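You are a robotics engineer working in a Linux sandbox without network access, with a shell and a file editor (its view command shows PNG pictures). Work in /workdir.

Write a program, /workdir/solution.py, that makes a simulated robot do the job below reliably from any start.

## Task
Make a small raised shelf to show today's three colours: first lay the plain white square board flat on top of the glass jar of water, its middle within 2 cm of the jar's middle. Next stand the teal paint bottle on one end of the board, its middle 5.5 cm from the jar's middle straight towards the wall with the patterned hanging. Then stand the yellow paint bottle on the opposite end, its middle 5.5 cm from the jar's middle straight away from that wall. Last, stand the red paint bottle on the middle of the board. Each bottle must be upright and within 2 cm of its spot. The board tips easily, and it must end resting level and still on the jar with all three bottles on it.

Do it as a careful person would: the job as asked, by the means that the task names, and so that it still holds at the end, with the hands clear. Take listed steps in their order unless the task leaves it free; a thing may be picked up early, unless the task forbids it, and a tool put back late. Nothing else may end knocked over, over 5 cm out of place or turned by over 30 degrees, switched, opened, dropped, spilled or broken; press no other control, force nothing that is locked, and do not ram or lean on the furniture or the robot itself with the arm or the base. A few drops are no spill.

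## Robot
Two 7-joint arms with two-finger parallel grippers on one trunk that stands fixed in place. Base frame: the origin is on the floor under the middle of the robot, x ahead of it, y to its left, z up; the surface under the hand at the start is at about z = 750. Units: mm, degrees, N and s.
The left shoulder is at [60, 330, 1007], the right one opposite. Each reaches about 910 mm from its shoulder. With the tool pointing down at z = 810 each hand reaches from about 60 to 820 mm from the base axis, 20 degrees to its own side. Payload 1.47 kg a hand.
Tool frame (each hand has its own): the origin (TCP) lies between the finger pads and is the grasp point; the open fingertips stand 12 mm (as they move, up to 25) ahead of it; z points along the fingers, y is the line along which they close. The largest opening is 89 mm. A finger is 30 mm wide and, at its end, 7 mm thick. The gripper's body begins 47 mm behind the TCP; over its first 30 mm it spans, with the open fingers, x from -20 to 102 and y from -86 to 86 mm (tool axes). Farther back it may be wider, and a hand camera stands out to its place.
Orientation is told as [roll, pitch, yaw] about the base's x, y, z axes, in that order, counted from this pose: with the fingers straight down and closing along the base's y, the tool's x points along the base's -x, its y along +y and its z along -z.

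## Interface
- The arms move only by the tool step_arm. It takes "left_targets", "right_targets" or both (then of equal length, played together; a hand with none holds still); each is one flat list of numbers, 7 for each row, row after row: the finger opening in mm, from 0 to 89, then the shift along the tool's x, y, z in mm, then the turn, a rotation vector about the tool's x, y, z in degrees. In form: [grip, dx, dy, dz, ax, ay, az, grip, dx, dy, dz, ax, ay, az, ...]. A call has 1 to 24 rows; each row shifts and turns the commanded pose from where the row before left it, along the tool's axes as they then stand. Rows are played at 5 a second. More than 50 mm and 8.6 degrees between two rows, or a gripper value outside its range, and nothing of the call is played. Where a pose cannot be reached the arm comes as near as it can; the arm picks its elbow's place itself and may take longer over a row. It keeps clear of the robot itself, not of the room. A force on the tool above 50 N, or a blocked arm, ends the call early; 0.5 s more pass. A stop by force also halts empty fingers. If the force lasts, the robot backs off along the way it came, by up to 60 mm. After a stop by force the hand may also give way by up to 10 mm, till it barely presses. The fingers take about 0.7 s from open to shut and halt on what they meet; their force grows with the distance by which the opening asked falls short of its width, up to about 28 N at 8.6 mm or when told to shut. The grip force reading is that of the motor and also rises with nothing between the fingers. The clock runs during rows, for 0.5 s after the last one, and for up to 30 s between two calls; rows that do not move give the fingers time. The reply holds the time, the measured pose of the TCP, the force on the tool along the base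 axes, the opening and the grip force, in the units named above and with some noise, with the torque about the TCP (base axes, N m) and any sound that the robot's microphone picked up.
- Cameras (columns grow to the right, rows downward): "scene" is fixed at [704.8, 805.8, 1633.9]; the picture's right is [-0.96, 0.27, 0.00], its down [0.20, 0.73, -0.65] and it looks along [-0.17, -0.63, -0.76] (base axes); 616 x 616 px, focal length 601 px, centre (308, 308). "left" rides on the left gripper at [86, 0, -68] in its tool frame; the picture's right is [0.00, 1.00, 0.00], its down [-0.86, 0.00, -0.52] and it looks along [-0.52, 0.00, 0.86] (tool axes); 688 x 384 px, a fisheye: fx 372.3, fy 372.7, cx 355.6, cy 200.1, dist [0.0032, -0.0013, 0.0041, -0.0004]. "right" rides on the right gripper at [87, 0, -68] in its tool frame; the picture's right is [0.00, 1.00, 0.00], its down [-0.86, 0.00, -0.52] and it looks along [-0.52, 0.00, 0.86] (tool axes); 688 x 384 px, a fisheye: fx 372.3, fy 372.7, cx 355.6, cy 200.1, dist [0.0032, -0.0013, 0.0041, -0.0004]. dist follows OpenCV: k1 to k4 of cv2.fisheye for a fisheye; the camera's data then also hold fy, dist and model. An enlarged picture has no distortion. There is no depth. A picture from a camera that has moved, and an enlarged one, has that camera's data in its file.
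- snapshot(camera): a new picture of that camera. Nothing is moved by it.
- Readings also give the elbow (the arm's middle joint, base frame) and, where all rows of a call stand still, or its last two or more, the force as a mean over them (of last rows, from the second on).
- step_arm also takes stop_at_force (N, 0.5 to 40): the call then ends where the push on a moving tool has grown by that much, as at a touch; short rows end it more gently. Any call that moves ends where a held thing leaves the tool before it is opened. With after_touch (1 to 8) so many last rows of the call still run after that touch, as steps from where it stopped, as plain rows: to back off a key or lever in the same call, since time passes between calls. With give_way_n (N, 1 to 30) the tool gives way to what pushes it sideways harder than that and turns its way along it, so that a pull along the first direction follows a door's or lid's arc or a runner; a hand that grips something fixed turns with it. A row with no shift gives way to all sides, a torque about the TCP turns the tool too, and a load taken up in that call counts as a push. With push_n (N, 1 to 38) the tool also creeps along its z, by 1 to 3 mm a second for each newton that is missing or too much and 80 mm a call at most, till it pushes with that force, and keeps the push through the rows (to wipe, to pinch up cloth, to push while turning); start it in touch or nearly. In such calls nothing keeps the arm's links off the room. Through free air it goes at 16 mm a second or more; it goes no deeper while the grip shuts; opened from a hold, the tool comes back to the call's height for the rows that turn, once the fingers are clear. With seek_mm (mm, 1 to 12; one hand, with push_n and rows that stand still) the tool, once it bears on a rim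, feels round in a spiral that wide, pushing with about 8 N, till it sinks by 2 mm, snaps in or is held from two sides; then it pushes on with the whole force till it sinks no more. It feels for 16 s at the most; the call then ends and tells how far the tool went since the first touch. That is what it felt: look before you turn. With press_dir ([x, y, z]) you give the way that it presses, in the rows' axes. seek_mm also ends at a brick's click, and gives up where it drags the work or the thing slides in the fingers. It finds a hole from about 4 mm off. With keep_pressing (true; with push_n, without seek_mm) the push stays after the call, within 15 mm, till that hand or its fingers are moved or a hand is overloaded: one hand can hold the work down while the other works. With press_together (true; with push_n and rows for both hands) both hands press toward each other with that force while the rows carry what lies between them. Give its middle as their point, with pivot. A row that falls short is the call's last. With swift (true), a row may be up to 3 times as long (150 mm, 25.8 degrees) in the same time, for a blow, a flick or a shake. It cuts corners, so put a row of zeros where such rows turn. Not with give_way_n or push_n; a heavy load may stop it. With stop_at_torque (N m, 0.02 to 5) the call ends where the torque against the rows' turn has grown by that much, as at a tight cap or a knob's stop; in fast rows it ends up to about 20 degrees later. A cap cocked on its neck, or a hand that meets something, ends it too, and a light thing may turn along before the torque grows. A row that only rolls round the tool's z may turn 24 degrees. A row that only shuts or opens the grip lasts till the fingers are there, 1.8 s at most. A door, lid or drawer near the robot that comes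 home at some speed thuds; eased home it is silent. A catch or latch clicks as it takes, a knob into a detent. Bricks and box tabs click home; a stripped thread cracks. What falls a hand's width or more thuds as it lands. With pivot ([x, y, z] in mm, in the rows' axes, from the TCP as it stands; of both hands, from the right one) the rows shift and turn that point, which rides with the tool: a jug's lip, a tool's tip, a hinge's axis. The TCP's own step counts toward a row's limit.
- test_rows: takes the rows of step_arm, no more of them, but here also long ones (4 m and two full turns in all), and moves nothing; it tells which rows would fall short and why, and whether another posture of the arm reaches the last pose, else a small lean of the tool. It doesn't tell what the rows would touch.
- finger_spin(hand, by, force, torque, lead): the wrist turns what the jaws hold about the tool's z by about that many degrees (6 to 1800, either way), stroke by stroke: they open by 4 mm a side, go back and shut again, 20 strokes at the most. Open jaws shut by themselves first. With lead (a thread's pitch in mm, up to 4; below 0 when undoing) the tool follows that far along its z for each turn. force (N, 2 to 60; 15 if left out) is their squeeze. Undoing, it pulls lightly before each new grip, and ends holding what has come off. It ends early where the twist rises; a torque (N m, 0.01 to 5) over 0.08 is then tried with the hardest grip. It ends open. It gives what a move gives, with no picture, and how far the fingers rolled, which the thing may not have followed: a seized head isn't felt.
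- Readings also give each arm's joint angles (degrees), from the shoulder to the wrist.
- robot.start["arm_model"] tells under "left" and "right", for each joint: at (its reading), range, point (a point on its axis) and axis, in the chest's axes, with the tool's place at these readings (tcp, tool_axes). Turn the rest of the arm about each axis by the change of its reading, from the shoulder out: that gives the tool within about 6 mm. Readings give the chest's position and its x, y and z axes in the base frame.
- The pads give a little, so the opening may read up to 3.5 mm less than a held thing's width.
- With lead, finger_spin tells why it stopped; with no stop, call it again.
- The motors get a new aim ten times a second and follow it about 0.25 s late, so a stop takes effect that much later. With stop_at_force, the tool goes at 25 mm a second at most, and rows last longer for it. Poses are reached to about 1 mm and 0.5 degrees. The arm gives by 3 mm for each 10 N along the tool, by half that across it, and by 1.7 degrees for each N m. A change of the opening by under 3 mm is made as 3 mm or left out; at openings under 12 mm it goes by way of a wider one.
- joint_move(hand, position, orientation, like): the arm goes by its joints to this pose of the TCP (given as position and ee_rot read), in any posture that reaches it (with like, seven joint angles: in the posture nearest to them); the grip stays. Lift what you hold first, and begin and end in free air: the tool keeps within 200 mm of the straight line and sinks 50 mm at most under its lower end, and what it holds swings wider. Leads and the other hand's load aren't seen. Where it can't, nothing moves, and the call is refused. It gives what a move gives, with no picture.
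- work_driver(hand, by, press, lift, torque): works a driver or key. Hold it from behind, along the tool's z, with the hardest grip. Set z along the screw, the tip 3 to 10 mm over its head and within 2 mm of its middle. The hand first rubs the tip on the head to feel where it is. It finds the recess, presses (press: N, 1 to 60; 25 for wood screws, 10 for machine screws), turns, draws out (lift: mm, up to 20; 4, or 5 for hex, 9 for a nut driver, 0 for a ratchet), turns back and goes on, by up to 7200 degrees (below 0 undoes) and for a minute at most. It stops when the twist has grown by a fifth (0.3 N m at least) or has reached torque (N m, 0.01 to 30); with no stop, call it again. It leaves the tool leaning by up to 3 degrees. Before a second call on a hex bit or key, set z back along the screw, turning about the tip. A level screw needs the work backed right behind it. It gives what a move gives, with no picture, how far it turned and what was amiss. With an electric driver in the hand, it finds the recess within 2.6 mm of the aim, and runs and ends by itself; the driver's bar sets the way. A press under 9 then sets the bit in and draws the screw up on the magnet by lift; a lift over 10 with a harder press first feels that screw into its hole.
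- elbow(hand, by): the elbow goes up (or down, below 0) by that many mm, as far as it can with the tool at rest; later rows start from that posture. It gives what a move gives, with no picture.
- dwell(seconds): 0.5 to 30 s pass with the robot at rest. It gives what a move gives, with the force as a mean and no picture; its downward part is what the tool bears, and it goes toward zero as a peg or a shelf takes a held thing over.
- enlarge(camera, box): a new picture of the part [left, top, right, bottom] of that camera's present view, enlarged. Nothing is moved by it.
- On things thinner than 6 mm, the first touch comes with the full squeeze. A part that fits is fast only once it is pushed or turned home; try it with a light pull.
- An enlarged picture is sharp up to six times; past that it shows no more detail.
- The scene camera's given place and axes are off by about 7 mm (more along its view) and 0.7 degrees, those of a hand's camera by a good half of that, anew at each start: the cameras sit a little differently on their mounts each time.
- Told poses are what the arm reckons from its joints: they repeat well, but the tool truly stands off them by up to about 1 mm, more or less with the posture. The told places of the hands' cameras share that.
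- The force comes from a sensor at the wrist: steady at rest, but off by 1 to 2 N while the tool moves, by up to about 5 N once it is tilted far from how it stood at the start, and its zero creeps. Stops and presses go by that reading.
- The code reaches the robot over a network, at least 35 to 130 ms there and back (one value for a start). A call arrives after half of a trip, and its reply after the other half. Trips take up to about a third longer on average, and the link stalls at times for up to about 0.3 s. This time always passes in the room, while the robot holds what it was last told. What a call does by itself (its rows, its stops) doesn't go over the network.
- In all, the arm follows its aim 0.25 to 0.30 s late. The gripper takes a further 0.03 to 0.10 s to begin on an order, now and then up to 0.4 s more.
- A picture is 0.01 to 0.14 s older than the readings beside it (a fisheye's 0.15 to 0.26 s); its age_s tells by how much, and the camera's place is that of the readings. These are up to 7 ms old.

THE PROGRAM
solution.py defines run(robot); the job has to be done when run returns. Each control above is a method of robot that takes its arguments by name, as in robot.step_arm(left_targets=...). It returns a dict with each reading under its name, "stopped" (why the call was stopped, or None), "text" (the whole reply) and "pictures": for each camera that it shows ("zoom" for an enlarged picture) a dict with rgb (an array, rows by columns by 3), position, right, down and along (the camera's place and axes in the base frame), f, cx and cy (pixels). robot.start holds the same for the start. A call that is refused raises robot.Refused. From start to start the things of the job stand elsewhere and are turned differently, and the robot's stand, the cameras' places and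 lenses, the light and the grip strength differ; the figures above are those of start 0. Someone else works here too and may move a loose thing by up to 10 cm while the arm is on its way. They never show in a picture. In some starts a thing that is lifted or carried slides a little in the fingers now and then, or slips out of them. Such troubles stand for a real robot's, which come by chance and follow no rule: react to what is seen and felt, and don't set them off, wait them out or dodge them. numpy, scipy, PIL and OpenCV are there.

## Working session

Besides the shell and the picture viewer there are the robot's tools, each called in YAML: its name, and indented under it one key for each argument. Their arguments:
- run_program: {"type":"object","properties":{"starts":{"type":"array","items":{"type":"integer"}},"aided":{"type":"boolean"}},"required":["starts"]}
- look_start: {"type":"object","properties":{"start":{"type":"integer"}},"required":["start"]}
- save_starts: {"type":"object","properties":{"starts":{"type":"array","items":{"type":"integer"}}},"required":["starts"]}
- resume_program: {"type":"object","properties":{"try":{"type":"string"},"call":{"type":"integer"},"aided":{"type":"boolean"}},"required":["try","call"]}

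Start 0 reads:
clock: 0.0
left_position: [375.2, 576.9, 1083.5]
left_ee_rot: [0.0, 0.0, 0.0]
left_wrist_force: [0.0, 0.0, 0.0]
left_wrist_torque: [0.0, 0.0, 0.0]
left_width: 88.9
left_grip_force: 0.0
left_joint angles: [-41.8, -15.1, 3.2, 113.5, 0.8, 81.6, 141.2]
left_elbow: [43.1, 311.0, 1303.9]
right_position: [511.3, -305.0, 1023.5]
right_ee_rot: [-0.2, 0.0, 0.0]
right_wrist_force: [0.0, 0.0, 0.0]
right_wrist_torque: [0.0, 0.0, 0.0]
right_width: 88.9
right_grip_force: 0.0
right_joint angles: [92.7, -31.4, -73.5, 111.5, -30.6, 80.0, -152.2]
right_elbow: [116.8, -467.0, 1265.0]
chest position: [-0.0, -0.1, 1007.0]
chest axes: [[1.0, 0.0002, 0.0], [-0.0002, 1.0, 0.0], [0.0, 0.0, 1.0]]
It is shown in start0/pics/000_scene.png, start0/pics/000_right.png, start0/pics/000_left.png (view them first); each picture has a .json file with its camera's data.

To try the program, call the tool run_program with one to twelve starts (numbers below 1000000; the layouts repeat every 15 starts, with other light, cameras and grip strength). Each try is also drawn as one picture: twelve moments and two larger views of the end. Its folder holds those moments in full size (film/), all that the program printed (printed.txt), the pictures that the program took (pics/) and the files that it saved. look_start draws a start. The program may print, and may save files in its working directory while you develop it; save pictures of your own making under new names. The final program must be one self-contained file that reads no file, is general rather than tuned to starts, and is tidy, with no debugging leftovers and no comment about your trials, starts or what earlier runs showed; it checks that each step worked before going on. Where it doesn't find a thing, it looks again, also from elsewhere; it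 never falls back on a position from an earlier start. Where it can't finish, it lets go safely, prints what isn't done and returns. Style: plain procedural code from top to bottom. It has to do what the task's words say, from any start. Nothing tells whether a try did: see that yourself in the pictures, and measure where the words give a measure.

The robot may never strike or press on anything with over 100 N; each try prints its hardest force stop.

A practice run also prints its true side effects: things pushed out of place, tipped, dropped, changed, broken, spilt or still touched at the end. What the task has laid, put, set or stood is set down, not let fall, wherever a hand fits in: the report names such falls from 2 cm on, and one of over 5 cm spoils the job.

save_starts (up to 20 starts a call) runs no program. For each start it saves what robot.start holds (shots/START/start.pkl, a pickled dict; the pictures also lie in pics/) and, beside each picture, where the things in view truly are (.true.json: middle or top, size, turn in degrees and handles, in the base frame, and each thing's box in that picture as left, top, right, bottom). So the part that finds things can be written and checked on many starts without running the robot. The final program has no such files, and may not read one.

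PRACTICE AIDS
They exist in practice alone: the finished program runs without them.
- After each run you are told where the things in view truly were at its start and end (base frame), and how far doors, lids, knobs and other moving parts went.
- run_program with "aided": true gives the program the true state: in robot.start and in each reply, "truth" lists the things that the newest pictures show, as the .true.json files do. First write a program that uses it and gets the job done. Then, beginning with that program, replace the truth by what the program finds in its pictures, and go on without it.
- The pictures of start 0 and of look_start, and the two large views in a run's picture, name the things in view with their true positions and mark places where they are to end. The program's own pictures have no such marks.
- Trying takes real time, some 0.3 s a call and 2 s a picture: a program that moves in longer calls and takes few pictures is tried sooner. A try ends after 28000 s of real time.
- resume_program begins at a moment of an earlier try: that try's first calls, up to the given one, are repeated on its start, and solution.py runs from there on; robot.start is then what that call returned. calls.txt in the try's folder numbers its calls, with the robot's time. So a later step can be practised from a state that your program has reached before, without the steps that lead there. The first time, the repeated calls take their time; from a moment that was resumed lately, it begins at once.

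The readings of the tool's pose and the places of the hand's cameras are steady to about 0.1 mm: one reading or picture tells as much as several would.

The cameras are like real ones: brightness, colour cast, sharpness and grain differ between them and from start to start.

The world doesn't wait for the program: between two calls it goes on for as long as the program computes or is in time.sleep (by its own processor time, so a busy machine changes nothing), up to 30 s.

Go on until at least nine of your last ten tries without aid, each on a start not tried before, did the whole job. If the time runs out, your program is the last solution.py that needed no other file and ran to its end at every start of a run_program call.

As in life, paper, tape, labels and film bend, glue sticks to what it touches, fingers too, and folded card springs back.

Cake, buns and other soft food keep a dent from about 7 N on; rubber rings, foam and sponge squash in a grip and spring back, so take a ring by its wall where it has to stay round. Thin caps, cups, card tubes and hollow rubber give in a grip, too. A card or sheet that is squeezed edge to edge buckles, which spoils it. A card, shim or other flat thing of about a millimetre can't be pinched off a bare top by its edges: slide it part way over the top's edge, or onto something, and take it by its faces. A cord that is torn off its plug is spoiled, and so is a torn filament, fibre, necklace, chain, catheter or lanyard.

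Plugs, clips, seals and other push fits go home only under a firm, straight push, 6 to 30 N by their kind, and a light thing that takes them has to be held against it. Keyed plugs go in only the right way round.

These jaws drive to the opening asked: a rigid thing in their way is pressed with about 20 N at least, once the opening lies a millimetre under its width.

```bash
cd /workdir; ls -laR . | head -50; cat start0/pics/*.json; nproc; python3 -c "import cv2, scipy, numpy; print(cv2.__version__, scipy.__version__, numpy.__version__)"; pip list 2>/dev/null
```

```text
.:
total 16
drwxr-xr-x  4 agent agent 4096 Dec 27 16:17 .
drwxr-xr-x 22 root  root  4096 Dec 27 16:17 ..
drwxr-xr-x  2 agent agent 4096 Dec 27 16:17 pics
drwxr-xr-x  3 agent agent 4096 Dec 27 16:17 start0

./pics:
total 8
drwxr-xr-x 2 agent agent 4096 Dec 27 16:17 .
drwxr-xr-x 4 agent agent 4096 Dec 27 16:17 ..

./start0:
total 12
drwxr-xr-x 3 agent agent 4096 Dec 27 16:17 .
drwxr-xr-x 4 agent agent 4096 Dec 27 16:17 ..
drwxr-xr-x 2 agent agent 4096 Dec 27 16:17 pics

./start0/pics:
total 1492
drwxr-xr-x 2 agent agent   4096 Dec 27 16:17 .
drwxr-xr-x 3 agent agent   4096 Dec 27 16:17 ..
-rw-r--r-- 1 agent agent    267 Jan  1  1970 000_left.json
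-rw-r--r-- 1 agent agent 363281 Jan  1  1970 000_left.png
-rw-r--r-- 1 agent agent    271 Jan  1  1970 000_right.json
-rw-r--r-- 1 agent agent 466284 Jan  1  1970 000_right.png
-rw-r--r-- 1 agent agent    194 Jan  1  1970 000_scene.json
-rw-r--r-- 1 agent agent 675223 Jan  1  1970 000_scene.png
{"position": [288.2, 575.5, 1150.8], "right": [-0.001, 1.0, 0.0003], "down": [0.8572, 0.0006, 0.515], "along": [0.515, 0.0008, -0.8572], "f": 372.3, "cx": 355.6, "cy": 200.1, "fy": 372.7, "dist": [0.0032, -0.0013, 0.0041, -0.0004], "model": "fisheye", "age_s": 0.247}{"position": [424.7, -305.1, 1091.5], "right": [-0.0015, 1.0, -0.0029], "down": [0.8572, 0.0028, 0.515], "along": [0.515, -0.0017, -0.8572], "f": 372.3, "cx": 355.6, "cy": 200.1, "fy": 372.7, "dist": [0.0032, -0.0013, 0.0041, -0.0004], "model": "fisheye", "age_s": 0.226}{"position": [704.8, 805.8, 1633.9], "right": [-0.9639, 0.2661, 0.0], "down": [0.2014, 0.7296, -0.6536], "along": [-0.1739, -0.63, -0.7569], "f": 601.2, "cx": 308.0, "cy": 308.0, "age_s": 0.068}2
4.12.0 1.16.1 2.3.5
```

View /workdir/start0/pics/000_scene.png

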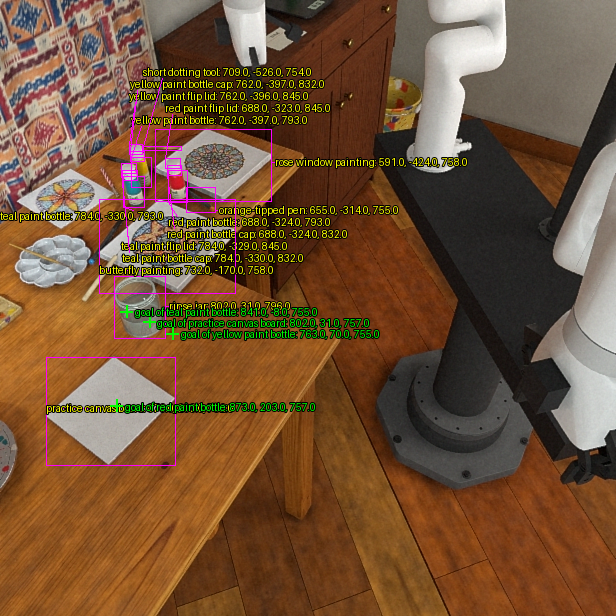

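View /workdir/start0/pics/000_right.png

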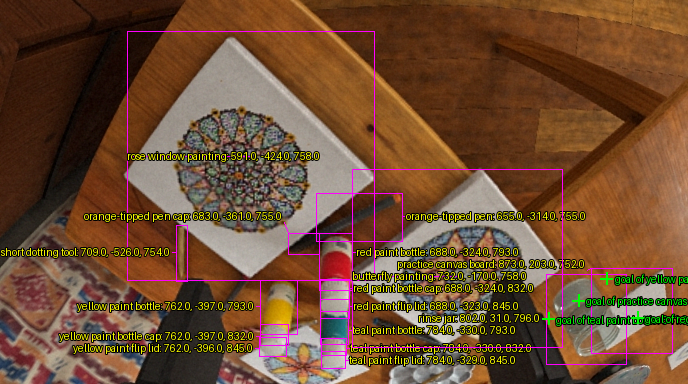

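View /workdir/start0/pics/000_left.png

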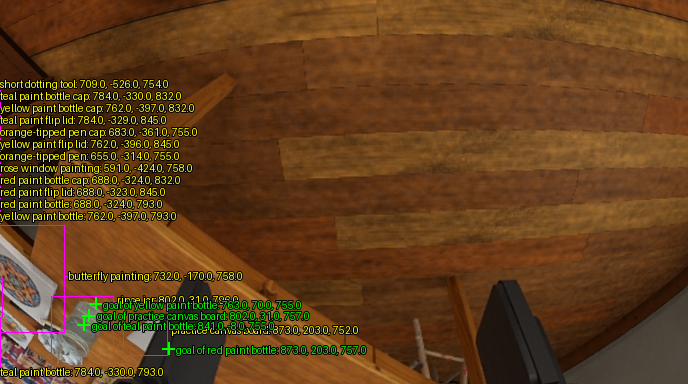

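save_starts:
  starts: [0,1,2,3,4,5,6,7,8,9,10,11,12,13,14]

```text
shots/0: start.pkl, pics/000_scene.true.json, pics/000_right.true.json, pics/000_left.true.json
shots/1: start.pkl, pics/000_scene.true.json, pics/000_right.true.json, pics/000_left.true.json
shots/2: start.pkl, pics/000_scene.true.json, pics/000_right.true.json, pics/000_left.true.json
shots/3: start.pkl, pics/000_scene.true.json, pics/000_right.true.json, pics/000_left.true.json
shots/4: start.pkl, pics/000_scene.true.json, pics/000_right.true.json, pics/000_left.true.json
shots/5: start.pkl, pics/000_scene.true.json, pics/000_right.true.json, pics/000_left.true.json
shots/6: start.pkl, pics/000_scene.true.json, pics/000_right.true.json, pics/000_left.true.json
shots/7: start.pkl, pics/000_scene.true.json, pics/000_right.true.json, pics/000_left.true.json
shots/8: start.pkl, pics/000_scene.true.json, pics/000_right.true.json, pics/000_left.true.json
shots/9: start.pkl, pics/000_scene.true.json, pics/000_right.true.json, pics/000_left.true.json
shots/10: start.pkl, pics/000_scene.true.json, pics/000_right.true.json, pics/000_left.true.json
shots/11: start.pkl, pics/000_scene.true.json, pics/000_right.true.json, pics/000_left.true.json
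shots/12: start.pkl, pics/000_scene.true.json, pics/000_right.true.json, pics/000_left.true.json
shots/13: start.pkl, pics/000_scene.true.json, pics/000_right.true.json, pics/000_left.true.json
shots/14: start.pkl, pics/000_scene.true.json, pics/000_right.true.json, pics/000_left.true.json
```

```bash
cd /workdir; ls -R shots/0; cat shots/0/pics/000_scene.true.json; python3 -c "
import pickle,pprint
d=pickle.load(open('shots/0/start.pkl','rb'))
for k,v in d.items():
    if k=='pictures':
        for c,p in v.items(): print(c,{a:(b.shape if hasattr(b,'shape') and a=='rgb' else b) for a,b in p.items()})
    else: print(k,':',v)
"
```

```text
shots/0:
pics
start.pkl

shots/0/pics:
000_left.json
000_left.png
000_left.true.json
000_right.json
000_right.png
000_right.true.json
000_scene.json
000_scene.png
000_scene.true.json
{"time_s": 0.0, "things": [{"name": "practice canvas board", "centre": [873.0, 203.0, 752.0], "size": [150.0, 150.0, 4.0], "yaw": -141.0, "tilt": 0, "foot_top_z": [750.0, 754.0], "box": [46, 357, 175, 465]}, {"name": "rinse jar", "centre": [802.0, 31.0, 796.0], "size": [76.0, 76.0, 92.0], "yaw": -135.0, "tilt": 0, "foot_top_z": [750.0, 842.0], "box": [114, 276, 165, 338]}, {"name": "teal paint bottle", "centre": [784.0, -330.0, 793.0], "size": [33.0, 33.0, 86.0], "yaw": 143.0, "tilt": 0, "foot_top_z": [750.0, 836.0], "box": [123, 176, 144, 207]}, {"name": "yellow paint bottle", "centre": [762.0, -397.0, 793.0], "size": [33.0, 33.0, 86.0], "yaw": -178.0, "tilt": 0, "foot_top_z": [750.0, 836.0], "box": [131, 157, 151, 187]}, {"name": "red paint bottle", "centre": [688.0, -324.0, 793.0], "size": [33.0, 33.0, 86.0], "yaw": 111.0, "tilt": 0, "foot_top_z": [750.0, 836.0], "box": [168, 170, 187, 202]}, {"name": "red paint flip lid", "centre": [688.0, -323.0, 845.0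], "handles": [[702.0, -318.0, 847.0]], "moves": "turns", "axis": [0.35, -0.94, 0.0], "pivot": [674.0, -329.0, 842.0], "now": -0.0, "shut_open": [0.0, 150.0], "box": [165, 158, 180, 168]}, {"name": "red paint bottle cap", "centre": [688.0, -324.0, 832.0], "size": [28.0, 28.0, 19.0], "yaw": 111.0, "tilt": 0, "foot_top_z": [823.0, 842.0], "box": [167, 165, 181, 175]}, {"name": "rose window painting", "centre": [591.0, -424.0, 758.0], "size": [196.0, 203.0, 15.0], "yaw": -138.0, "tilt": 0, "foot_top_z": [750.0, 765.0], "box": [155, 129, 271, 201]}, {"name": "orange-tipped pen", "centre": [655.0, -314.0, 755.0], "size": [10.0, 11.0, 134.0], "yaw": 119.0, "tilt": 90, "foot_top_z": [750.0, 760.0], "box": [186, 187, 215, 212]}, {"name": "yellow paint flip lid", "centre": [762.0, -396.0, 845.0], "handles": [[752.0, -385.0, 847.0]], "moves": "turns", "axis": [0.74, 0.67, 0.0], "pivot": [772.0, -407.0, 842.0], "now": -0.0, "shut_open": [0.0, 150.0], "box": [129, 144, 142, 154]}, {"name": "orange-tipped pen cap", "centre": [683.0, -361.0, 755.0], "size": [11.0, 14.0, 38.0], "yaw": 119.0, "tilt": 90, "foot_top_z": [750.0, 761.0]}, {"name": "teal paint flip lid", "centre": [784.0, -329.0, 845.0], "handles": [[769.0, -326.0, 847.0]], "moves": "turns", "axis": [0.21, 0.98, 0.0], "pivot": [798.0, -333.0, 842.0], "now": -0.0, "shut_open": [0.0, 150.0], "box": [121, 163, 136, 173]}, {"name": "yellow paint bottle cap", "centre": [762.0, -397.0, 832.0], "size": [28.0, 28.0, 19.0], "yaw": -178.0, "tilt": 0, "foot_top_z": [823.0, 842.0], "box": [130, 151, 144, 161]}, {"name": "teal paint bottle cap", "centre": [784.0, -330.0, 832.0], "size": [28.0, 28.0, 19.0], "yaw": 143.0, "tilt": 0, "foot_top_z": [823.0, 842.0], "box": [122, 170, 137, 180]}, {"name": "butterfly painting", "centre": [732.0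, -170.0, 758.0], "size": [200.0, 203.0, 15.0], "yaw": -135.0, "tilt": 0, "foot_top_z": [750.0, 765.0], "box": [99, 199, 235, 293]}, {"name": "short dotting tool", "centre": [709.0, -526.0, 754.0], "size": [104.0, 8.0, 8.0], "yaw": -17.0, "tilt": 0, "foot_top_z": [750.0, 758.0], "box": [143, 146, 181, 150]}]}stopped : None
text : clock: 0.0
left_position: [375.2, 576.9, 1083.5]
left_ee_rot: [0.0, 0.0, 0.0]
left_wrist_force: [0.0, 0.0, 0.0]
left_wrist_torque: [0.0, 0.0, 0.0]
left_width: 88.9
left_grip_force: 0.0
left_joint angles: [-41.8, -15.1, 3.2, 113.5, 0.8, 81.6, 141.2]
left_elbow: [43.1, 311.0, 1303.9]
right_position: [511.3, -305.0, 1023.5]
right_ee_rot: [-0.2, 0.0, 0.0]
right_wrist_force: [0.0, 0.0, 0.0]
right_wrist_torque: [0.0, 0.0, 0.0]
right_width: 88.9
right_grip_force: 0.0
right_joint angles: [92.7, -31.4, -73.5, 111.5, -30.6, 80.0, -152.2]
right_elbow: [116.8, -467.0, 1265.0]
chest position: [-0.0, -0.1, 1007.0]
chest axes: [[1.0, 0.0002, 0.0], [-0.0002, 1.0, 0.0], [0.0, 0.0, 1.0]]
clock : 0.0
left_position : [375.2, 576.9, 1083.5]
left_ee_rot : [0.0, 0.0, 0.0]
left_wrist_force : [0.0, 0.0, 0.0]
left_wrist_torque : [0.0, 0.0, 0.0]
left_width : 88.9
left_grip_force : 0.0
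left_joint angles : [-41.8, -15.1, 3.2, 113.5, 0.8, 81.6, 141.2]
left_elbow : [43.1, 311.0, 1303.9]
right_position : [511.3, -305.0, 1023.5]
right_ee_rot : [-0.2, 0.0, 0.0]
right_wrist_force : [0.0, 0.0, 0.0]
right_wrist_torque : [0.0, 0.0, 0.0]
right_width : 88.9
right_grip_force : 0.0
right_joint angles : [92.7, -31.4, -73.5, 111.5, -30.6, 80.0, -152.2]
right_elbow : [116.8, -467.0, 1265.0]
chest position : [-0.0, -0.1, 1007.0]
chest axes : [[1.0, 0.0002, 0.0], [-0.0002, 1.0, 0.0], [0.0, 0.0, 1.0]]
scene {'position': array([ 704.8,  805.8, 1633.9]), 'right': array([-0.9639,  0.2661,  0.    ]), 'down': array([ 0.2014,  0.7296, -0.6536]), 'along': array([-0.1739, -0.63  , -0.7569]), 'f': 601.2, 'cx': 308.0, 'cy': 308.0, 'age_s': 0.068, 'rgb': (616, 616, 3)}
right {'position': array([ 424.7, -305.1, 1091.5]), 'right': array([-0.0015,  1.    , -0.0029]), 'down': array([0.8572, 0.0028, 0.515 ]), 'along': array([ 0.515 , -0.0017, -0.8572]), 'f': 372.3, 'cx': 355.6, 'cy': 200.1, 'fy': 372.7, 'dist': array([ 0.0032, -0.0013,  0.0041, -0.0004]), 'model': 'fisheye', 'age_s': 0.226, 'rgb': (384, 688, 3)}
left {'position': array([ 288.2,  575.5, 1150.8]), 'right': array([-1.e-03,  1.e+00,  3.e-04]), 'down': array([8.572e-01, 6.000e-04, 5.150e-01]), 'along': array([ 5.150e-01,  8.000e-04, -8.572e-01]), 'f': 372.3, 'cx': 355.6, 'cy': 200.1, 'fy': 372.7, 'dist': array([ 0.0032, -0.0013,  0.0041, -0.0004]), 'model': 'fisheye', 'age_s': 0.247, 'rgb': (384, 688, 3)}
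arm_model : {'left': {'at': [-41.77, -15.14, 3.19, 113.5, 0.82, 81.63, 141.19], 'range': [[-175.0, 175.0], [-116.0, 118.0], [-175.0, 175.0], [-3.0, 181.0], [-175.0, 175.0], [-95.0, 178.0], [-175.0, 175.0]], 'point': [[60.0, 330.0, 0.0], [60.0, 330.0, 0.0], [2.9, 279.0, 282.8], [42.6, 310.6, 296.5], [316.2, 529.1, 323.2], [316.2, 529.1, 323.2], [375.4, 576.8, 226.2]], 'axis': [[0.0, 0.0, -1.0], [-0.6662, 0.7458, 0.0], [0.1947, 0.1739, -0.9653], [-0.625, 0.7805, 0.0145], [-0.7709, -0.6201, 0.1458], [-0.6267, 0.7792, 0.0004], [0.0004, -0.0002, 1.0]], 'slides': [False, False, False, False, False, False, False], 'tcp': [375.3, 576.8, 76.4], 'tool_axes': [[-1.0, 0.0, 0.0004], [0.0, 1.0, 0.0002], [-0.0004, 0.0002, -1.0]]}, 'right': {'at': [92.71, -31.38, -73.5, 111.54, -30.63, 79.96, -152.25], 'range': [[-175.0, 175.0], [-116.0, 118.0], [-175.0, 175.0], [-3.0, 181.0], [-175.0, 175.0], [-95.0, 178.0], [-175.0, 175.0]], 'point': [[60.0, -330.0, 0.0], [60.0, -330.0, 0.0], [67.2, -482.4, 250.1], [116.9, -467.3, 257.9], [444.0, -339.7, 263.4], [444.0, -339.7, 263.4], [511.2, -304.5, 166.3]], 'axis': [[0.0, 0.0, 1.0], [-0.9989, -0.0473, 0.0], [0.0246, -0.5202, 0.8537], [-0.3224, 0.8042, 0.4993], [0.8712, 0.4584, -0.1758], [-0.466, 0.8848, -0.0026], [-0.0001, -0.003, -1.0]], 'slides': [False, False, False, False, False, False, False], 'tcp': [511.2, -305.0, 16.5], 'tool_axes': [[-1.0, -0.0005, 0.0001], [-0.0005, 1.0, -0.003], [-0.0001, -0.003, -1.0]]}}
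```

```bash
cd /workdir; mkdir -p dev; python3 -c "
import cv2,numpy as np
ims=[cv2.imread(f'shots/{i}/pics/000_scene.png') for i in range(15)]
for i,m in enumerate(ims): cv2.putText(m,str(i),(10,600),0,1,(0,255,0),2)
ims.append(ims[0]*0)
for k in range(3):
    s=ims[k*6:k*6+6]
    while len(s)<6: s.append(ims[0]*0)
    cv2.imwrite(f'dev/m{k}.png',np.vstack([np.hstack(s[:3]),np.hstack(s[3:])]))
"
```

```text
(no output)
```

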